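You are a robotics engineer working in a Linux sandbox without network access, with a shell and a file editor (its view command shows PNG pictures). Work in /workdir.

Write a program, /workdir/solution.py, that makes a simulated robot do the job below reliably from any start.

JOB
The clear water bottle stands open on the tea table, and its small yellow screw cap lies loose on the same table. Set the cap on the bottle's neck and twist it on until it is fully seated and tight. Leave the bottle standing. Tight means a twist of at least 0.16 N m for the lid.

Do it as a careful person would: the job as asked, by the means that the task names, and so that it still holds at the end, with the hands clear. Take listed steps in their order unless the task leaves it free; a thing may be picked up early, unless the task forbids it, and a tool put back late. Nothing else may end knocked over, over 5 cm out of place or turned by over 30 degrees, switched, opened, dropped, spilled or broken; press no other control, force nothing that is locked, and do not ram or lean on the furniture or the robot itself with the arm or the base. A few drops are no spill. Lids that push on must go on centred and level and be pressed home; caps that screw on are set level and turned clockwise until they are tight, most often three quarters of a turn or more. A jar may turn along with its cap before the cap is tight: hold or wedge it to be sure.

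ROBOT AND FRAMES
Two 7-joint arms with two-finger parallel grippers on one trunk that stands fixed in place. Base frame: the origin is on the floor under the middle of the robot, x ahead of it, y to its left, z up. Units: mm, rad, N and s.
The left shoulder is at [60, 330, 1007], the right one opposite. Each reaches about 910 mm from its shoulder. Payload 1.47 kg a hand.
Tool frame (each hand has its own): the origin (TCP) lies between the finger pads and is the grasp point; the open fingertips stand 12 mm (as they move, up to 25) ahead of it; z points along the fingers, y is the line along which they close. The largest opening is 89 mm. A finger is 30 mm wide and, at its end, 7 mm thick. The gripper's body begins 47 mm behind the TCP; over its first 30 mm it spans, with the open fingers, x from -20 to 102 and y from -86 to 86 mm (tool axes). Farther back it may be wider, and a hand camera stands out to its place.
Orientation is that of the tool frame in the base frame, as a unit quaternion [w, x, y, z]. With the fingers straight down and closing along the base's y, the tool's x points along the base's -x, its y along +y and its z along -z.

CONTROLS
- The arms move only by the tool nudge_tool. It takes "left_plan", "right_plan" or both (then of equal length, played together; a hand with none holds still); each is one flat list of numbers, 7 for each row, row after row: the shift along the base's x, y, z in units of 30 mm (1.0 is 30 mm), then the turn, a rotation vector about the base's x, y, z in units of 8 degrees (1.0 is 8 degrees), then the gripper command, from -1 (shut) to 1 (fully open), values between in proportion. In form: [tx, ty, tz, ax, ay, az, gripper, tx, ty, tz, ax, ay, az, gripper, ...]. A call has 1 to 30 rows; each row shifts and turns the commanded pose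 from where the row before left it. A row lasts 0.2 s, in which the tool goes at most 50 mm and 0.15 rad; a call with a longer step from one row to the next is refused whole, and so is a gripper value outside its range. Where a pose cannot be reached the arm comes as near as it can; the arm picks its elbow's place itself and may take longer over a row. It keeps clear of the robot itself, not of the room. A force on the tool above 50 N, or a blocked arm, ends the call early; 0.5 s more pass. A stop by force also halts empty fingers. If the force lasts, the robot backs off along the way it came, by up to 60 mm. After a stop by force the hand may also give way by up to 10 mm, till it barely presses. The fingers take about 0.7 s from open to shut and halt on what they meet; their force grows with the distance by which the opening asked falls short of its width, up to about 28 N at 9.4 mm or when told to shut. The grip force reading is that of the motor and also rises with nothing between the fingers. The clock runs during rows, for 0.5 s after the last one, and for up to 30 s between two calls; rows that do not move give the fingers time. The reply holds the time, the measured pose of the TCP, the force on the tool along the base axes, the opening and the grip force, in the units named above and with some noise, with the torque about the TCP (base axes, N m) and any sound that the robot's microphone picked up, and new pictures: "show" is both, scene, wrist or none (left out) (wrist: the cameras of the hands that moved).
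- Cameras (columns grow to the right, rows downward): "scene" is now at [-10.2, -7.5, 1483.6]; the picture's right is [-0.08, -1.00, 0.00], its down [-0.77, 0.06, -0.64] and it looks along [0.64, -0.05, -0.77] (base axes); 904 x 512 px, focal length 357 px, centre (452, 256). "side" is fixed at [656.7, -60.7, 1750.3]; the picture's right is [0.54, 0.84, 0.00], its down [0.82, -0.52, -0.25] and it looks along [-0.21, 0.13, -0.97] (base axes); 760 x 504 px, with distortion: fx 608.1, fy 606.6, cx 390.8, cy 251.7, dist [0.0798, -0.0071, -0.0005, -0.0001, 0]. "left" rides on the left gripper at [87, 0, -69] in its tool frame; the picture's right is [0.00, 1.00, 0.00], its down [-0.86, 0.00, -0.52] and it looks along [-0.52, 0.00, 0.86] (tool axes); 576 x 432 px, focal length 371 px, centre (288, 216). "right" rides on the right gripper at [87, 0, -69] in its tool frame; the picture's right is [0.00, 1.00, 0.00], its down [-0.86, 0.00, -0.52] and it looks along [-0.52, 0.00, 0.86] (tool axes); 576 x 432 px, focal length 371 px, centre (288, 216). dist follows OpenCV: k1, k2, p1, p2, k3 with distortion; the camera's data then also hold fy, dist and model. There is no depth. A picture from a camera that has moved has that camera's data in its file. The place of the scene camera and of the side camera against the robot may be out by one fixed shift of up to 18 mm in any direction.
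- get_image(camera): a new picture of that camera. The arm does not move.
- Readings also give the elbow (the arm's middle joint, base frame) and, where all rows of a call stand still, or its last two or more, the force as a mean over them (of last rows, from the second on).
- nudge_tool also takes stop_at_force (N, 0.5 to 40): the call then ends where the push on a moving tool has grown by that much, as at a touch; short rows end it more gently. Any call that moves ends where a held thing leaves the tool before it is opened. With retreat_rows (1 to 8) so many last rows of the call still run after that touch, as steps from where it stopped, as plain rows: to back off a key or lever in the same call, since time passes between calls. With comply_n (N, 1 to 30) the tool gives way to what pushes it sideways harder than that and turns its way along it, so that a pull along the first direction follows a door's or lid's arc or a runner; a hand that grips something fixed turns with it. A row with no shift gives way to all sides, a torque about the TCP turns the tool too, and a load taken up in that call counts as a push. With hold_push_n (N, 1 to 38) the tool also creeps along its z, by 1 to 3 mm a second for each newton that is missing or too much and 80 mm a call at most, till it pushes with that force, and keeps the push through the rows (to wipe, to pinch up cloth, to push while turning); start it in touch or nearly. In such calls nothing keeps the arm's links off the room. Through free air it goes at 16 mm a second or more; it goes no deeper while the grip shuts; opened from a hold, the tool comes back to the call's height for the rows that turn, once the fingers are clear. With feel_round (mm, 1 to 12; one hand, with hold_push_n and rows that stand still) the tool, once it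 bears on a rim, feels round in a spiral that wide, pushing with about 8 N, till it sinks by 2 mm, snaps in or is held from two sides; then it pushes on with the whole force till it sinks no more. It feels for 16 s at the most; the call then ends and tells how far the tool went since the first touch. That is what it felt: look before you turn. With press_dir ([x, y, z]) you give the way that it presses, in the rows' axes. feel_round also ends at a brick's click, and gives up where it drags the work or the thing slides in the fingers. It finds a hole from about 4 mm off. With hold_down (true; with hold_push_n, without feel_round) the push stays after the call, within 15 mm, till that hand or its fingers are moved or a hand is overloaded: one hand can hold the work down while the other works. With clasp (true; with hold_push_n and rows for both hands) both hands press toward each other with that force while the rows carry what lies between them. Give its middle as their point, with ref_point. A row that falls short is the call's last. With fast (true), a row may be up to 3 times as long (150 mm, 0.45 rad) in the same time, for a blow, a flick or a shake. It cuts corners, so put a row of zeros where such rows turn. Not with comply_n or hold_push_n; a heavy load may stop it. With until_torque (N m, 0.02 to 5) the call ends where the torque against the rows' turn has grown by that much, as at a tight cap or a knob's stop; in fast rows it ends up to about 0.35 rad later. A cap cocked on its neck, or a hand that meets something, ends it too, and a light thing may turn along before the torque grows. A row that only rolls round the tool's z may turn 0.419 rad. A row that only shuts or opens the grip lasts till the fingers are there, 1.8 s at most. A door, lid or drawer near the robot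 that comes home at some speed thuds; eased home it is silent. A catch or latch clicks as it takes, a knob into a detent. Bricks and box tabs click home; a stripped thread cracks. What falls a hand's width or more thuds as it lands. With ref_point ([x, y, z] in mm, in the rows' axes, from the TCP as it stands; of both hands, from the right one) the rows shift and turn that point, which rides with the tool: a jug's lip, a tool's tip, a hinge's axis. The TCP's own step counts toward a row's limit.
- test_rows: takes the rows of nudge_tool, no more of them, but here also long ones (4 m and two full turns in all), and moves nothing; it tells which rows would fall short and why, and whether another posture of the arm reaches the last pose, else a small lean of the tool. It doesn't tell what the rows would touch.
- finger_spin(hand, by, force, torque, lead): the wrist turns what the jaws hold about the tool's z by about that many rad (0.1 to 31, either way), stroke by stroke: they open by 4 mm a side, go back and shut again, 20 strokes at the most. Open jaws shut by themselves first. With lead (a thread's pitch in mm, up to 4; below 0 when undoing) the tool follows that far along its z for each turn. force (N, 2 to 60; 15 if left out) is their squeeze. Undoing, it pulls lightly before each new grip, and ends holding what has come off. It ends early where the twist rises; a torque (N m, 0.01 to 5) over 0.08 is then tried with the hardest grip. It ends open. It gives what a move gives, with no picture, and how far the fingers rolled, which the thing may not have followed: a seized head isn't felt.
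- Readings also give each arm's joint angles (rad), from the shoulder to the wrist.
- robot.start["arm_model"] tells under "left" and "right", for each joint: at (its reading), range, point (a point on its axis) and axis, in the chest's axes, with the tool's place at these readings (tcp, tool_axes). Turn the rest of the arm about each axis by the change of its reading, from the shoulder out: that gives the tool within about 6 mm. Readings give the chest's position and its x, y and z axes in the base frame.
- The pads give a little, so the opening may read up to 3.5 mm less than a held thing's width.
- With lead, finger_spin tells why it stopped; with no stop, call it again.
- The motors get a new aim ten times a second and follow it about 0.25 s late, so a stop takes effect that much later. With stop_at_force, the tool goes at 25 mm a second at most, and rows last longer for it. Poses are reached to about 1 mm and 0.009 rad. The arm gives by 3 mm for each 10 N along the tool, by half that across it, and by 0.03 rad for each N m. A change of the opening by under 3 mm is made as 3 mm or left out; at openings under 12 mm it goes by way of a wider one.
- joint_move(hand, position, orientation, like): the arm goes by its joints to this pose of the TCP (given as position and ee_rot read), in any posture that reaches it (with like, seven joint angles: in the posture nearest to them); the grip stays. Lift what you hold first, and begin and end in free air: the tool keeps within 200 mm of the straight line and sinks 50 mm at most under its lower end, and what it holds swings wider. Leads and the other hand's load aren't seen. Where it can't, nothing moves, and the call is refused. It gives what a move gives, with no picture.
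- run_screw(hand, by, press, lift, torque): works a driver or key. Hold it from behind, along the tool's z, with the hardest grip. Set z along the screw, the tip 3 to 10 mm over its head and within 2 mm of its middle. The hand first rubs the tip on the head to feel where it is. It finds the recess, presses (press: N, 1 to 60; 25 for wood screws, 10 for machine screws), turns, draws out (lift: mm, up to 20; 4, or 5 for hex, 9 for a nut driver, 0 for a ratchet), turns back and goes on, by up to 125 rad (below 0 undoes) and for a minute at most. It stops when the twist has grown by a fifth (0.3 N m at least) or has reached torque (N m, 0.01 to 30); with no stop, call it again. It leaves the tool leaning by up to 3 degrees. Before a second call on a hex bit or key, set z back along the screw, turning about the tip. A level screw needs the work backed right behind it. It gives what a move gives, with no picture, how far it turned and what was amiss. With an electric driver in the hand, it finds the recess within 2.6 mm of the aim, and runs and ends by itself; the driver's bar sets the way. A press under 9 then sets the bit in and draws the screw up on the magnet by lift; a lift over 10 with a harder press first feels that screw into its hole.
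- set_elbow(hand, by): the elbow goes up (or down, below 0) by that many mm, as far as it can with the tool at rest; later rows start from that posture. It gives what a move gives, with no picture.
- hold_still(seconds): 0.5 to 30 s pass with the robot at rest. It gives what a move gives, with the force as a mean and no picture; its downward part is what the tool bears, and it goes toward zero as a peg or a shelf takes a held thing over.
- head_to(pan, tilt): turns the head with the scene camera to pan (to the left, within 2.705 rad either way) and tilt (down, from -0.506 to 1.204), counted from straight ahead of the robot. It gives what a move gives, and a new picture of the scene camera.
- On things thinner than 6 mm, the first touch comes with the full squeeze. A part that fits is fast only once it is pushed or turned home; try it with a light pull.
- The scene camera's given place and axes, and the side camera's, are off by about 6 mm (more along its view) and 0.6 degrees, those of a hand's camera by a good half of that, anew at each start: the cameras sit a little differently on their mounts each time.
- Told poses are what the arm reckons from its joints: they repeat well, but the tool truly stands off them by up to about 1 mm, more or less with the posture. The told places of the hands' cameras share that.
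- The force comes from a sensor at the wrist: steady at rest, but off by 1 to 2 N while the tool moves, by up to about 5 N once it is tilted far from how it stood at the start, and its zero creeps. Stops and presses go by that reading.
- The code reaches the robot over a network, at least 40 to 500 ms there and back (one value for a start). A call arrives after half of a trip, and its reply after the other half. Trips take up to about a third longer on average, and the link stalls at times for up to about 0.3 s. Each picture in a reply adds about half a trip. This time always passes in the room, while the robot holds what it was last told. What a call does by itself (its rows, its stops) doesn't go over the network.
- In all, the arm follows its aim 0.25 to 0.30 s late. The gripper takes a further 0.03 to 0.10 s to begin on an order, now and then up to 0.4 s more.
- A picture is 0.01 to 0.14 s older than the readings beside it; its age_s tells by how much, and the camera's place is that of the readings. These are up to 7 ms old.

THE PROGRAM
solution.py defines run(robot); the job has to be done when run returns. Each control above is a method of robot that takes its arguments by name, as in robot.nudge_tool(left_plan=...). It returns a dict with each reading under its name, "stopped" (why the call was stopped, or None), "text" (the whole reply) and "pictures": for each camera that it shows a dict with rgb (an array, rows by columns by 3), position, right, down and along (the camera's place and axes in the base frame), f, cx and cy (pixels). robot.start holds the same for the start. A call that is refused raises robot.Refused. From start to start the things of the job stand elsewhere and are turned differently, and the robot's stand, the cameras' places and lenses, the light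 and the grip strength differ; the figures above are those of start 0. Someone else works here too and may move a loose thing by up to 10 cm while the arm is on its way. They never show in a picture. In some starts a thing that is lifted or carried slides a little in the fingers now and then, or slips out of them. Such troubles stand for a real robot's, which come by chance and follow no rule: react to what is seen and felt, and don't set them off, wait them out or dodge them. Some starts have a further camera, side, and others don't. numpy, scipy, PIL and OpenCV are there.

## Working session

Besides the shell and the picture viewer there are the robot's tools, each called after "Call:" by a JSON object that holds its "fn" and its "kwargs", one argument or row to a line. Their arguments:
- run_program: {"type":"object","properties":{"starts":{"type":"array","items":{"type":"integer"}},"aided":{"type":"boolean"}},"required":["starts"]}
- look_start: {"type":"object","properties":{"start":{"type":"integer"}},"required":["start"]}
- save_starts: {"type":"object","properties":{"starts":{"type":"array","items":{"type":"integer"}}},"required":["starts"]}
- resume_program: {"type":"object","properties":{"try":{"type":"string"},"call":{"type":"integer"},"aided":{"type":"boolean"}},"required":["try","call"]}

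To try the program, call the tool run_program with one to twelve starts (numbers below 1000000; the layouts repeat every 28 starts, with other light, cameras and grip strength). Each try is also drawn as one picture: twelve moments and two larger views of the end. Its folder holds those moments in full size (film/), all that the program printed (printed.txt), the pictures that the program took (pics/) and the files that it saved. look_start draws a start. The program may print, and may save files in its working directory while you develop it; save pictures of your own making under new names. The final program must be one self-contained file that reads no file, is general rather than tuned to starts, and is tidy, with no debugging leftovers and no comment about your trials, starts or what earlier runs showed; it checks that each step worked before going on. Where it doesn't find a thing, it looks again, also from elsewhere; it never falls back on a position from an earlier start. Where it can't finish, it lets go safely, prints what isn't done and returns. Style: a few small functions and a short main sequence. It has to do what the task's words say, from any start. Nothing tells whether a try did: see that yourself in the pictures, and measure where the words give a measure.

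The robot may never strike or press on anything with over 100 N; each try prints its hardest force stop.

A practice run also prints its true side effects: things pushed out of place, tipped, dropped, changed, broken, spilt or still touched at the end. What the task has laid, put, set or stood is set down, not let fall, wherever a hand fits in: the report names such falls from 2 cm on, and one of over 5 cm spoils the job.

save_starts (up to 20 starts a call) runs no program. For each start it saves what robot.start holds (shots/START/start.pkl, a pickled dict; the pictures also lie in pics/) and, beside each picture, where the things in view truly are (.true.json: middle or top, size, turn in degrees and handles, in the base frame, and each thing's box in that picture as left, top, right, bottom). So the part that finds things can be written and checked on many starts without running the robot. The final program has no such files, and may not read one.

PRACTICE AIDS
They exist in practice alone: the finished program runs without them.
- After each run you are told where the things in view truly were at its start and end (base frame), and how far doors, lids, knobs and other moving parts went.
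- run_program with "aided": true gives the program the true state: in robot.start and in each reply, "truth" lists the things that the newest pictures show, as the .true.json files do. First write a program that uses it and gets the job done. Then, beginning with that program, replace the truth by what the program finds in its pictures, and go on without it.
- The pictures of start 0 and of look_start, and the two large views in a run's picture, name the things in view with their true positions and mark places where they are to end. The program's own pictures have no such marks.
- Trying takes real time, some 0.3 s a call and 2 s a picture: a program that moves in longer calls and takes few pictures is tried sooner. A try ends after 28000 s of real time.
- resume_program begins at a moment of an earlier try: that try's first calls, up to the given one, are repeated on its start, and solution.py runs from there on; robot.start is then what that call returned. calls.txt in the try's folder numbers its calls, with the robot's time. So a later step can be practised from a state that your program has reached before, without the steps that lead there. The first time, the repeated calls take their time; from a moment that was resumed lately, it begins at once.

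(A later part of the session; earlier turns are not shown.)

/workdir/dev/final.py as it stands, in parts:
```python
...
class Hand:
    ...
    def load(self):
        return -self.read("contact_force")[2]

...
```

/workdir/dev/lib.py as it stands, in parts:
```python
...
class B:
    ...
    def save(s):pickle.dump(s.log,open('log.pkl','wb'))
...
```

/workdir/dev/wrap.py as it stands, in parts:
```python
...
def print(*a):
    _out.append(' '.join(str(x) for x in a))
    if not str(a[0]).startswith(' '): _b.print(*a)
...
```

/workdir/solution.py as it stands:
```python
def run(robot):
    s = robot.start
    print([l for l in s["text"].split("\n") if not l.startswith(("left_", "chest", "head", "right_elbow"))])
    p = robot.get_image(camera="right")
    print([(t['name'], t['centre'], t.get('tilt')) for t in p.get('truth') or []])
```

Call:
{"fn": "resume_program", "kwargs": {
  "try": "031_start140",
  "call": 38,
  "aided": true
}}

```text
start 140: the program ran to its end; ended at 66 s after 1 calls; force stops 0; side effects: water bottle is still touched; picture: runs/039_start140/film.png
truly, at the start (base frame, mm): water bottle middle [708.0, -49.0, 906.0], turned -85.0 degrees
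truly, at the end (base frame, mm): water bottle middle [726.0, 75.0, 907.0], turned -77.0 degrees; lid middle [670.0, 50.0, 806.0], turned 0.0 degrees; kettle switch middle [813.0, -7.0, 838.0], turned to 0.0 degrees (shut 0.0, open 14.0); kettle lid middle [911.0, 45.0, 1015.0], turned to -0.0 degrees (shut 0.0, open 82.0); kettle middle [910.0, 17.0, 914.0], turned -90.0 degrees; kettle base middle [910.0, 48.0, 811.0], turned -90.0 degrees; mug middle [730.0, -270.0, 847.0], turned -90.0 degrees
truly, parts that move: kettle switch turns from 0 (shut) to 14 (open) degrees: 0 at the start, 0 to 0 on the way, 0 at the end; kettle lid turns from 0 (shut) to 82 (open) degrees: -0 at the start, -0 to -0 on the way, -0 at the end
['time_s: 65.4', 'right_position: [729.5, 75.8, 950.9]', 'right_ee_rot: [-0.143, 0.814, 0.226, 0.515]', 'right_contact_force: [-0.8, -0.6, 1.1]', 'right_ft_torque: [0.07, 0.09, 0.11]', 'right_gripper_width: 60.0', 'right_finger_force: 22.0', 'right_joint angles: [0.536, 0.747, 0.021, 1.646, 0.04, -0.379, -0.045]', "right joints allow a turn about the tool's z of: [6.109, -6.109]"]
[('water bottle', [726.0, 75.0, 907.0], 1), ('lid', [670.0, 50.0, 806.0], 0), ('kettle switch', [813.0, -7.0, 838.0], None), ('kettle lid', [911.0, 45.0, 1015.0], None), ('kettle', [910.0, 17.0, 914.0], 0), ('kettle base', [910.0, 48.0, 811.0], 0), ('mug', [730.0, -270.0, 847.0], 0)]
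```

```bash
cd /workdir; cat > dev/probe.py <<'E'
def run(robot):
    s = robot.start
    print(s["time_s"], s["right_position"], s["right_contact_force"], s["right_ft_torque"], s["right_gripper_width"], s["stopped"], [l for l in s["text"].split("\n") if "heard" in l])
    p = robot.get_image(camera="right")
    print([(t['name'], t['centre'], t.get('tilt')) for t in p.get('truth') or [] if t['name'] == 'water bottle'])
E
cp dev/probe.py solution.py; tail -12 runs/039_start140/calls.txt | tr '\n' ';'; echo; tail -22 runs/032_start140/calls.txt | tr '\n' ';'
```

```text
28 55.4 s nudge_tool;29 56.6 s nudge_tool;30 57.7 s nudge_tool;31 58.6 s nudge_tool;32 59.5 s nudge_tool;33 60.6 s nudge_tool;34 61.6 s nudge_tool;35 62.7 s nudge_tool;36 63.6 s nudge_tool;37 64.5 s nudge_tool;38 65.4 s nudge_tool;39 65.5 s get_image;
28 55.4 s nudge_tool;29 56.5 s nudge_tool;30 57.7 s nudge_tool;31 58.8 s nudge_tool;32 60.2 s nudge_tool;33 61.3 s nudge_tool;34 62.5 s nudge_tool;35 63.6 s nudge_tool;36 64.6 s nudge_tool;37 65.5 s nudge_tool;38 66.5 s nudge_tool;39 67.6 s nudge_tool;40 68.7 s nudge_tool;41 69.9 s nudge_tool;42 71.1 s nudge_tool;43 72.2 s nudge_tool;44 73.3 s nudge_tool;45 74.3 s nudge_tool;46 75.4 s nudge_tool;47 76.5 s nudge_tool;48 77.6 s nudge_tool;49 77.8 s get_image;
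```

Call:
{"fn": "resume_program", "kwargs": {
  "try": "031_start140",
  "call": 36,
  "aided": true
}}

```text
start 140: the program ran to its end; ended at 64 s after 1 calls; force stops 0; side effects: water bottle is still touched; picture: runs/040_start140/film.png
truly, at the start (base frame, mm): water bottle middle [708.0, -49.0, 906.0], turned -85.0 degrees
truly, at the end (base frame, mm): water bottle middle [728.0, 55.0, 924.0], turned -79.0 degrees; lid middle [670.0, 50.0, 806.0], turned 0.0 degrees; kettle switch middle [813.0, -7.0, 838.0], turned to 0.0 degrees (shut 0.0, open 14.0); kettle lid middle [911.0, 45.0, 1015.0], turned to -0.0 degrees (shut 0.0, open 82.0); kettle middle [910.0, 17.0, 914.0], turned -90.0 degrees; kettle base middle [910.0, 48.0, 811.0], turned -90.0 degrees; mug middle [730.0, -270.0, 847.0], turned -90.0 degrees
truly, parts that move: kettle switch turns from 0 (shut) to 14 (open) degrees: 0 at the start, 0 to 0 on the way, 0 at the end; kettle lid turns from 0 (shut) to 82 (open) degrees: -0 at the start, -0 to -0 on the way, -0 at the end
64.1 [729.6, 55.6, 949.8] [0.2, -1.0, -3.9] [0.02, 0.01, 0.13] 60.9 None []
[('water bottle', [728.0, 55.0, 924.0], 0)]
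```

Call:
{"fn": "resume_program", "kwargs": {
  "try": "031_start140",
  "call": 42,
  "aided": true
}}

```text
start 140: the program ran to its end; ended at 70 s after 1 calls; force stops 0; side effects: water bottle is still touched; picture: runs/041_start140/film.png
truly, at the start (base frame, mm): water bottle middle [708.0, -49.0, 906.0], turned -85.0 degrees
truly, at the end (base frame, mm): water bottle middle [693.0, 133.0, 907.0], turned -72.0 degrees; lid middle [670.0, 50.0, 806.0], turned 0.0 degrees; kettle switch middle [813.0, -7.0, 838.0], turned to 0.0 degrees (shut 0.0, open 14.0); kettle lid middle [911.0, 45.0, 1015.0], turned to -0.0 degrees (shut 0.0, open 82.0); kettle middle [910.0, 17.0, 914.0], turned -90.0 degrees; kettle base middle [910.0, 48.0, 811.0], turned -90.0 degrees; mug middle [730.0, -270.0, 847.0], turned -90.0 degrees
truly, parts that move: kettle switch turns from 0 (shut) to 14 (open) degrees: 0 at the start, 0 to 0 on the way, 0 at the end; kettle lid turns from 0 (shut) to 82 (open) degrees: -0 at the start, -0 to -0 on the way, -0 at the end
69.7 [696.2, 134.2, 950.8] [0.3, -1.1, 0.3] [-0.04, -0.1, 0.05] 60.0 None []
[('water bottle', [693.0, 133.0, 907.0], 1)]
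```

Call:
{"fn": "resume_program", "kwargs": {
  "try": "032_start140",
  "call": 41,
  "aided": true
}}

```text
start 140: the program ran to its end; ended at 69 s after 1 calls; force stops 0; side effects: water bottle is still touched; picture: runs/042_start140/film.png
truly, at the start (base frame, mm): water bottle middle [708.0, -49.0, 906.0], turned -85.0 degrees
truly, at the end (base frame, mm): water bottle middle [702.0, 123.0, 907.0], turned -73.0 degrees; lid middle [670.0, 50.0, 806.0], turned 0.0 degrees; kettle switch middle [813.0, -7.0, 838.0], turned to 0.0 degrees (shut 0.0, open 14.0); kettle lid middle [911.0, 45.0, 1015.0], turned to -0.0 degrees (shut 0.0, open 82.0); kettle middle [910.0, 17.0, 914.0], turned -90.0 degrees; kettle base middle [910.0, 48.0, 811.0], turned -90.0 degrees; mug middle [730.0, -270.0, 847.0], turned -90.0 degrees
truly, parts that move: kettle switch turns from 0 (shut) to 14 (open) degrees: 0 at the start, 0 to 0 on the way, 0 at the end; kettle lid turns from 0 (shut) to 82 (open) degrees: -0 at the start, -0 to -0 on the way, -0 at the end
68.6 [705.5, 124.3, 950.7] [0.4, -1.9, 0.4] [-0.08, -0.11, 0.08] 60.0 None []
[('water bottle', [702.0, 123.0, 907.0], 1)]
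```

```bash
cd /workdir; for r in 031 032 037 038 039 040 041 042; do echo -n "$r: "; sed -n 24,43p runs/${r}_start140/calls.txt | awk '{printf "%s ", $2}'; echo; done
```

```text
031: 49.5 49.7 51.6 53.9 55.4 56.5 57.7 58.8 60.2 61.3 62.5 63.6 64.6 65.5 66.5 67.6 68.7 69.9 71.1 72.2 
032: 49.5 49.7 51.6 53.9 55.4 56.5 57.7 58.8 60.2 61.3 62.5 63.6 64.6 65.5 66.5 67.6 68.7 69.9 71.1 72.2 
037: 49.5 49.7 51.6 53.9 55.4 55.5 
038: 49.5 49.7 51.6 53.9 55.4 56.5 57.7 58.7 58.9 
039: 49.5 49.7 51.6 53.9 55.4 56.6 57.7 58.6 59.5 60.6 61.6 62.7 63.6 64.5 65.4 65.5 
040: 49.5 49.7 51.6 53.9 55.4 56.5 57.7 58.8 59.7 60.8 62.0 63.2 64.1 64.2 
041: 49.5 49.7 51.6 53.9 55.4 56.5 57.7 58.8 60.2 61.3 62.5 63.6 64.6 65.5 65.4 66.5 67.5 68.6 69.7 69.8 
042: 49.5 49.7 51.6 53.9 55.4 56.5 57.7 58.8 60.2 61.3 62.5 63.6 64.6 65.5 65.4 66.5 67.5 68.6 68.8 
```

View /workdir/runs/032_start140/film.png

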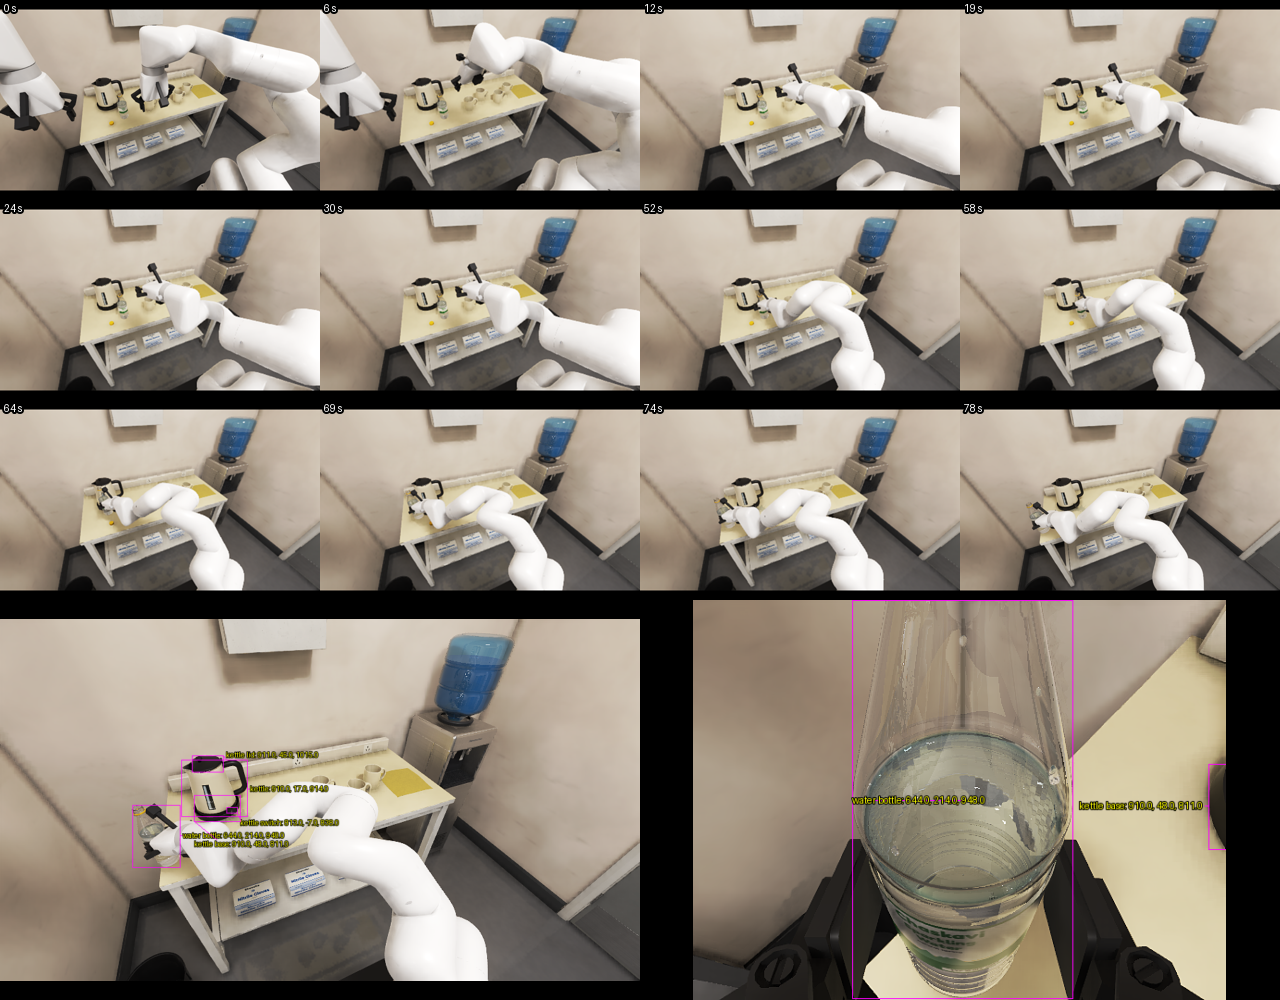

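Call:
{"fn": "resume_program", "kwargs": {
  "try": "031_start140",
  "call": 39,
  "aided": false
}}

```text
start 140: the program ran to its end; ended at 67 s after 1 calls; force stops 0; side effects: water bottle is still touched; picture: runs/043_start140/film.png
truly, at the start (base frame, mm): water bottle middle [708.0, -49.0, 906.0], turned -85.0 degrees
truly, at the end (base frame, mm): water bottle middle [722.0, 88.0, 907.0], turned -76.0 degrees; lid middle [670.0, 50.0, 806.0], turned 0.0 degrees; kettle switch middle [813.0, -7.0, 838.0], turned to 0.0 degrees (shut 0.0, open 14.0); kettle lid middle [911.0, 45.0, 1015.0], turned to -0.0 degrees (shut 0.0, open 82.0); kettle middle [910.0, 17.0, 914.0], turned -90.0 degrees; kettle base middle [910.0, 48.0, 811.0], turned -90.0 degrees; mug middle [730.0, -270.0, 847.0], turned -90.0 degrees
truly, parts that move: kettle switch turns from 0 (shut) to 14 (open) degrees: 0 at the start, 0 to 0 on the way, 0 at the end; kettle lid turns from 0 (shut) to 82 (open) degrees: -0 at the start, -0 to -0 on the way, -0 at the end
66.5 [725.4, 90.1, 950.9] [0.4, -1.6, 0.5] [-0.08, -0.09, 0.06] 60.0 None []
[]
```

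```bash
cd /workdir; cp dev/final.py solution.py; md5sum solution.py
```

```text
cf3f65fbd3c436ec964295df56ba4a29  solution.py
```

Call:
{"fn": "run_program", "kwargs": {
  "starts": [148,149,150,151,152,153,154,155,156,157,158,159]
}}

```text
start 148: the program ran to its end; ended at 305 s after 166 calls; force stops 0; side effects: none; picture: runs/044_start148/film.png
truly, at the start (base frame, mm): water bottle middle [729.0, -60.0, 906.0], turned 92.0 degrees
truly, at the end (base frame, mm): water bottle middle [736.0, -62.0, 906.0], turned 93.0 degrees; lid middle [736.0, -62.0, 1010.0], turned 79.0 degrees
truly, parts that move: kettle lid turns from 0 (shut) to 82 (open) degrees: -0 at the start, -0 to -0 on the way, -0 at the end; kettle switch turns from 0 (shut) to 14 (open) degrees: 0 at the start, 0 to 0 on the way, 0 at the end
Done: the cap is seated and tight, and the bottle stands in its place.

start 149: the program ran to its end; ended at 302 s after 165 calls; force stops 0; side effects: none; picture: runs/044_start149/film.png
truly, at the start (base frame, mm): water bottle middle [667.0, -79.0, 906.0], turned 54.0 degrees
truly, at the end (base frame, mm): water bottle middle [666.0, -70.0, 906.0], turned 57.0 degrees; lid middle [666.0, -70.0, 1010.0], turned 78.0 degrees; mug middle [730.0, -270.0, 847.0], turned -90.0 degrees
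truly, parts that move: kettle lid turns from 0 (shut) to 82 (open) degrees: -0 at the start, -0 to -0 on the way, -0 at the end; kettle switch turns from 0 (shut) to 14 (open) degrees: 0 at the start, 0 to 0 on the way, 0 at the end
Done: the cap is seated and tight, and the bottle stands in its place.

start 150: the program ran to its end; ended at 259 s after 153 calls; force stops 0; side effects: none; picture: runs/044_start150/film.png
truly, at the start (base frame, mm): water bottle middle [793.0, 22.0, 906.0], turned -98.0 degrees
truly, at the end (base frame, mm): water bottle middle [788.0, 22.0, 906.0], turned -97.0 degrees; lid middle [788.0, 22.0, 1010.0], turned 82.0 degrees
truly, parts that move: kettle lid turns from 0 (shut) to 82 (open) degrees: -0 at the start, -0 to -0 on the way, -0 at the end; kettle switch turns from 0 (shut) to 14 (open) degrees: 0 at the start, 0 to 0 on the way, 0 at the end
Done: the cap is seated and tight, and the bottle stands in its place.

start 151: the program ran to its end; ended at 447 s after 274 calls; force stops 0; side effects: none; picture: runs/044_start151/film.png
truly, at the start (base frame, mm): water bottle middle [740.0, -201.0, 906.0], turned 166.0 degrees
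truly, at the end (base frame, mm): water bottle middle [740.0, -198.0, 906.0], turned 171.0 degrees; lid middle [740.0, -198.0, 1010.0], turned 74.0 degrees
truly, parts that move: kettle lid turns from 0 (shut) to 82 (open) degrees: -0 at the start, -0 to -0 on the way, -0 at the end; kettle switch turns from 0 (shut) to 14 (open) degrees: 0 at the start, 0 to 0 on the way, 0 at the end
Trouble: the bottle slid in the fingers.
Trouble: the bottle slid in the fingers.
Trouble: the bottle slid in the fingers.
Done: the cap is seated and tight, and the bottle stands in its place.

start 152: the program ran to its end; ended at 393 s after 198 calls; force stops 0; side effects: none; picture: runs/044_start152/film.png
truly, at the start (base frame, mm): water bottle middle [887.0, -242.0, 906.0], turned 91.0 degrees
truly, at the end (base frame, mm): water bottle middle [894.0, -245.0, 906.0], turned 88.0 degrees
truly, parts that move: kettle lid turns from 0 (shut) to 82 (open) degrees: -0 at the start, -0 to -0 on the way, -0 at the end; kettle switch turns from 0 (shut) to 14 (open) degrees: 0 at the start, 0 to 0 on the way, 0 at the end
Done: the cap is seated and tight, and the bottle stands in its place.

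start 153: the program ran to its end; ended at 292 s after 173 calls; force stops 0; side effects: none; picture: runs/044_start153/film.png
truly, at the start (base frame, mm): water bottle middle [759.0, -75.0, 906.0], turned 153.0 degrees
truly, at the end (base frame, mm): water bottle middle [763.0, -69.0, 906.0], turned 155.0 degrees; lid middle [763.0, -69.0, 1010.0], turned 75.0 degrees
truly, parts that move: kettle lid turns from 0 (shut) to 82 (open) degrees: -0 at the start, -0 to -0 on the way, -0 at the end; kettle switch turns from 0 (shut) to 14 (open) degrees: 0 at the start, 0 to 0 on the way, 0 at the end
Done: the cap is seated and tight, and the bottle stands in its place.

start 154: the program ran to its end; ended at 355 s after 200 calls; force stops 0; side effects: none; picture: runs/044_start154/film.png
truly, at the start (base frame, mm): water bottle middle [682.0, 123.0, 906.0], turned 122.0 degrees
truly, at the end (base frame, mm): water bottle middle [690.0, 124.0, 906.0], turned 118.0 degrees; lid middle [690.0, 124.0, 1010.0], turned 91.0 degrees
truly, parts that move: kettle lid turns from 0 (shut) to 82 (open) degrees: -0 at the start, -0 to -0 on the way, -0 at the end; kettle switch turns from 0 (shut) to 14 (open) degrees: 0 at the start, 0 to 0 on the way, 0 at the end
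Trouble: the bottle slid in the fingers.
Trouble: the bottle slid in the fingers.
Done: the cap is seated and tight, and the bottle stands in its place.

start 155: the program ran to its end; ended at 284 s after 182 calls; force stops 0; side effects: none; picture: runs/044_start155/film.png
truly, at the start (base frame, mm): water bottle middle [676.0, -166.0, 906.0], turned -49.0 degrees
truly, at the end (base frame, mm): water bottle middle [674.0, -164.0, 906.0], turned -49.0 degrees; lid middle [674.0, -164.0, 1010.0], turned 69.0 degrees
truly, parts that move: kettle lid turns from 0 (shut) to 82 (open) degrees: -0 at the start, -0 to -0 on the way, -0 at the end; kettle switch turns from 0 (shut) to 14 (open) degrees: 0 at the start, 0 to 0 on the way, 0 at the end
Done: the cap is seated and tight, and the bottle stands in its place.

start 156: the program ran to its end; ended at 284 s after 166 calls; force stops 0; side effects: none; picture: runs/044_start156/film.png
truly, at the start (base frame, mm): water bottle middle [850.0, -34.0, 906.0], turned 74.0 degrees
truly, at the end (base frame, mm): water bottle middle [851.0, -36.0, 906.0], turned 72.0 degrees; lid middle [851.0, -36.0, 1010.0], turned 74.0 degrees
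truly, parts that move: kettle switch turns from 0 (shut) to 14 (open) degrees: 0 at the start, 0 to 0 on the way, 0 at the end; kettle lid turns from 0 (shut) to 82 (open) degrees: -0 at the start, -0 to -0 on the way, -0 at the end
Done: the cap is seated and tight, and the bottle stands in its place.

start 157: the program ran to its end; ended at 348 s after 194 calls; force stops 0; side effects: none; picture: runs/044_start157/film.png
truly, at the start (base frame, mm): water bottle middle [740.0, -96.0, 906.0], turned 96.0 degrees
truly, at the end (base frame, mm): water bottle middle [736.0, -96.0, 906.0], turned 95.0 degrees; lid middle [736.0, -96.0, 1010.0], turned 14.0 degrees
truly, parts that move: kettle lid turns from 0 (shut) to 82 (open) degrees: -0 at the start, -0 to -0 on the way, -0 at the end; kettle switch turns from 0 (shut) to 14 (open) degrees: 0 at the start, 0 to 0 on the way, 0 at the end
Trouble: the bottle slid in the fingers.
Done: the cap is seated and tight, and the bottle stands in its place.

start 158: the program ran to its end; ended at 400 s after 217 calls; force stops 0; side effects: none; picture: runs/044_start158/film.png
truly, at the start (base frame, mm): water bottle middle [629.0, -205.0, 906.0], turned -72.0 degrees
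truly, at the end (base frame, mm): water bottle middle [628.0, -204.0, 906.0], turned -63.0 degrees; lid middle [628.0, -204.0, 1010.0], turned 67.0 degrees; mug middle [730.0, -220.0, 847.0], turned -90.0 degrees
truly, parts that move: kettle lid turns from 0 (shut) to 82 (open) degrees: -0 at the start, -0 to -0 on the way, -0 at the end; kettle switch turns from 0 (shut) to 14 (open) degrees: 0 at the start, 0 to 0 on the way, 0 at the end
Trouble: the bottle slid in the fingers.
Done: the cap is seated and tight, and the bottle stands in its place.

start 159: the program ran to its end; ended at 297 s after 171 calls; force stops 0; side effects: none; picture: runs/044_start159/film.png
truly, at the start (base frame, mm): water bottle middle [744.0, -45.0, 906.0], turned 64.0 degrees
truly, at the end (base frame, mm): water bottle middle [738.0, -42.0, 906.0], turned 67.0 degrees; lid middle [738.0, -42.0, 1010.0], turned 77.0 degrees
truly, parts that move: kettle switch turns from 0 (shut) to 14 (open) degrees: 0 at the start, 0 to 0 on the way, 0 at the end; kettle lid turns from 0 (shut) to 82 (open) degrees: -0 at the start, -0 to -0 on the way, -0 at the end
Done: the cap is seated and tight, and the bottle stands in its place.
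```

```bash
cd /workdir; python3 - <<'E'
import glob
from PIL import Image, ImageDraw
rows=[]
for r in ('044_start152','044_start157','028_start124','028_start135'):
    L=sorted(glob.glob(f'runs/{r}/pics/*_left.png')); R=sorted(glob.glob(f'runs/{r}/pics/*_right.png'))
    import json
    insp=[p for p in L[1:] if json.load(open(p[:-3]+'json'))['position'][2]<1110 and json.load(open(p[:-3]+'json'))['position'][2]>1080]
    print(r,[p[-12:-9] for p in insp], [l.strip() for l in open(f'runs/{r}/calls.txt') if 'spin' in l])
    rows.append([insp[0],insp[-2],insp[-1],R[-1]])
W=Image.new('RGB',(4*320,4*240))
for j,row in enumerate(rows):
    for i,p in enumerate(row):
        im=Image.open(p)
        if i<3: im=im.crop((168,190,408,370))
        im=im.resize((320,240)); ImageDraw.Draw(im).text((2,2),p[9:17]+' '+p.split('/')[-1],fill=(255,0,0)); W.paste(im,(320*i,240*j))
W.save('dev/check_final.png')
E
```

```text
044_start152 ['119', '122', '129', '135', '137'] ['105 228.3 s finger_spin']
044_start157 ['091', '094', '101', '107', '110'] ['83 171.3 s finger_spin']
028_start124 ['114', '116', '123', '129', '131'] ['102 196.4 s finger_spin']
028_start135 ['163', '165', '172', '178', '180'] ['143 286.5 s finger_spin']
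```

View /workdir/dev/check_final.png

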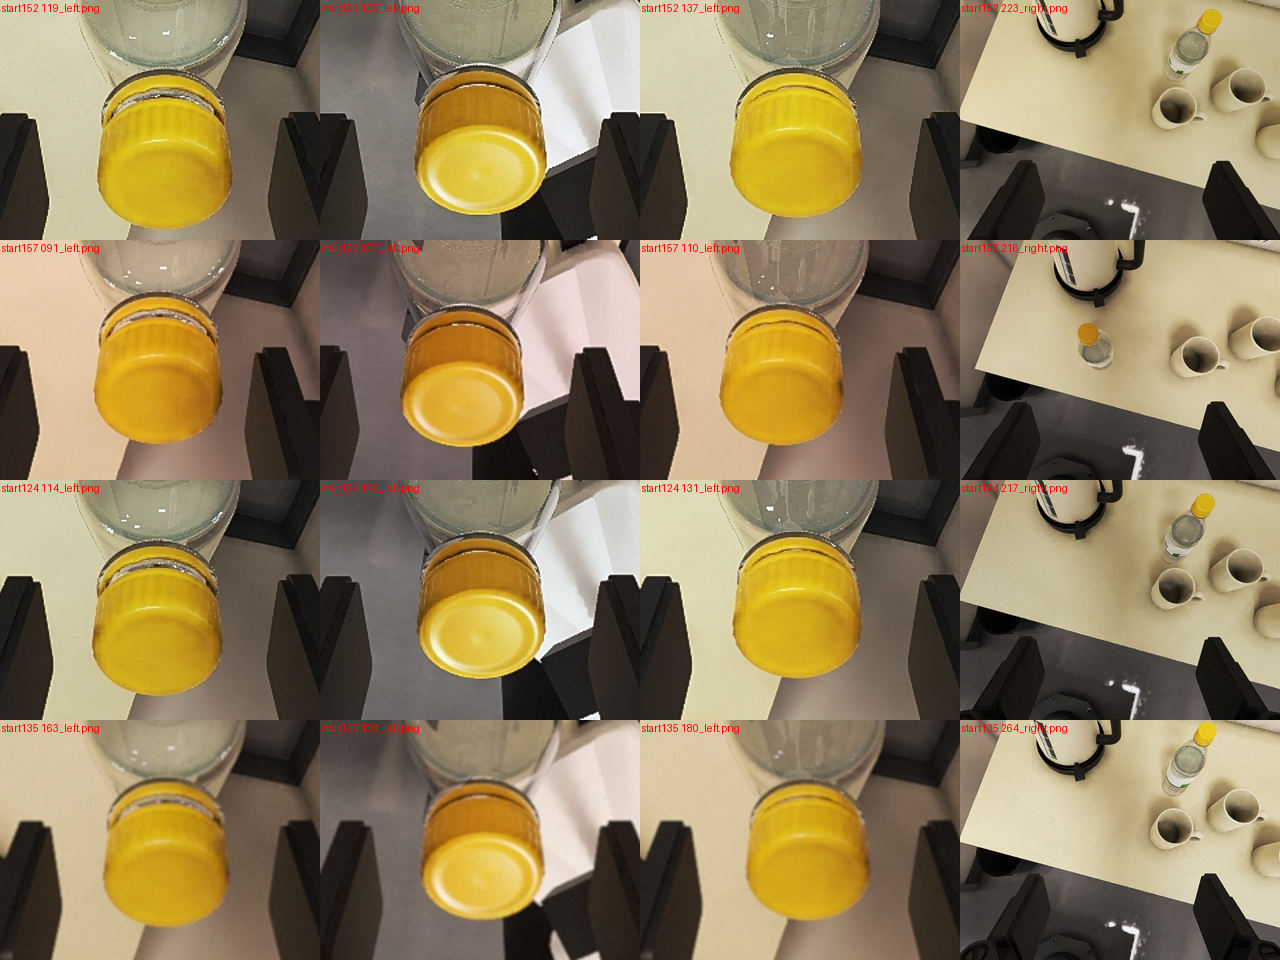

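```bash
cd /workdir; cat > dev/probe.py <<'E'
def run(robot):
    s = robot.start
    print(s["time_s"], s["right_position"], s["right_contact_force"], s["right_gripper_width"], [l for l in s["text"].split("\n") if not l.startswith(("left_", "right_", "chest", "head", "time")) and "allow a turn" not in l])
E
cp dev/probe.py solution.py
```

```text
(no output)
```

Call:
{"fn": "resume_program", "kwargs": {
  "try": "044_start157",
  "call": 83
}}

```text
start 157: the program ran to its end; ended at 171 s after 0 calls; force stops 0; side effects: water bottle is still touched; picture: runs/045_start157/film.png
truly, at the start (base frame, mm): water bottle middle [740.0, -96.0, 906.0], turned 96.0 degrees
truly, at the end (base frame, mm): water bottle middle [690.0, 157.0, 907.0], turned 112.0 degrees; lid middle [690.0, 157.0, 1010.0], turned 32.0 degrees; kettle switch middle [863.0, -57.0, 838.0], turned to 0.0 degrees (shut 0.0, open 14.0); kettle lid middle [961.0, -5.0, 1015.0], turned to -0.0 degrees (shut 0.0, open 82.0); kettle base middle [960.0, -2.0, 811.0], turned -90.0 degrees; kettle middle [960.0, -33.0, 914.0], turned -90.0 degrees
truly, parts that move: kettle lid turns from 0 (shut) to 82 (open) degrees: -0 at the start, -0 to -0 on the way, -0 at the end; kettle switch turns from 0 (shut) to 14 (open) degrees: 0 at the start, 0 to 0 on the way, 0 at the end
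171.3 [689.0, 157.7, 870.9] [-0.3, -0.4, 0.2] 59.9 ['fingers rolled: 5.411', 'strokes: 4', 'stopped: the twist at the wrist rose to the torque asked for']
```

Call:
{"fn": "resume_program", "kwargs": {
  "try": "031_start140",
  "call": 40
}}

```text
start 140: the program ran to its end; ended at 68 s after 0 calls; force stops 0; side effects: water bottle is still touched; picture: runs/046_start140/film.png
truly, at the start (base frame, mm): water bottle middle [708.0, -49.0, 906.0], turned -85.0 degrees
truly, at the end (base frame, mm): water bottle middle [712.0, 108.0, 907.0], turned -74.0 degrees; lid middle [670.0, 50.0, 806.0], turned 0.0 degrees; kettle switch middle [813.0, -7.0, 838.0], turned to 0.0 degrees (shut 0.0, open 14.0); kettle lid middle [911.0, 45.0, 1015.0], turned to -0.0 degrees (shut 0.0, open 82.0); kettle middle [910.0, 17.0, 914.0], turned -90.0 degrees; kettle base middle [910.0, 48.0, 811.0], turned -90.0 degrees; mug middle [730.0, -270.0, 847.0], turned -90.0 degrees
truly, parts that move: kettle switch turns from 0 (shut) to 14 (open) degrees: 0 at the start, 0 to 0 on the way, 0 at the end; kettle lid turns from 0 (shut) to 82 (open) degrees: -0 at the start, -0 to -0 on the way, -0 at the end
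67.5 [715.7, 109.2, 950.8] [0.6, -1.9, -0.4] 60.0 []
```

```bash
cd /workdir; cp dev/final.py solution.py; md5sum solution.py runs/044_start159/solution.py
```

```text
cf3f65fbd3c436ec964295df56ba4a29  solution.py
cf3f65fbd3c436ec964295df56ba4a29  runs/044_start159/solution.py
```

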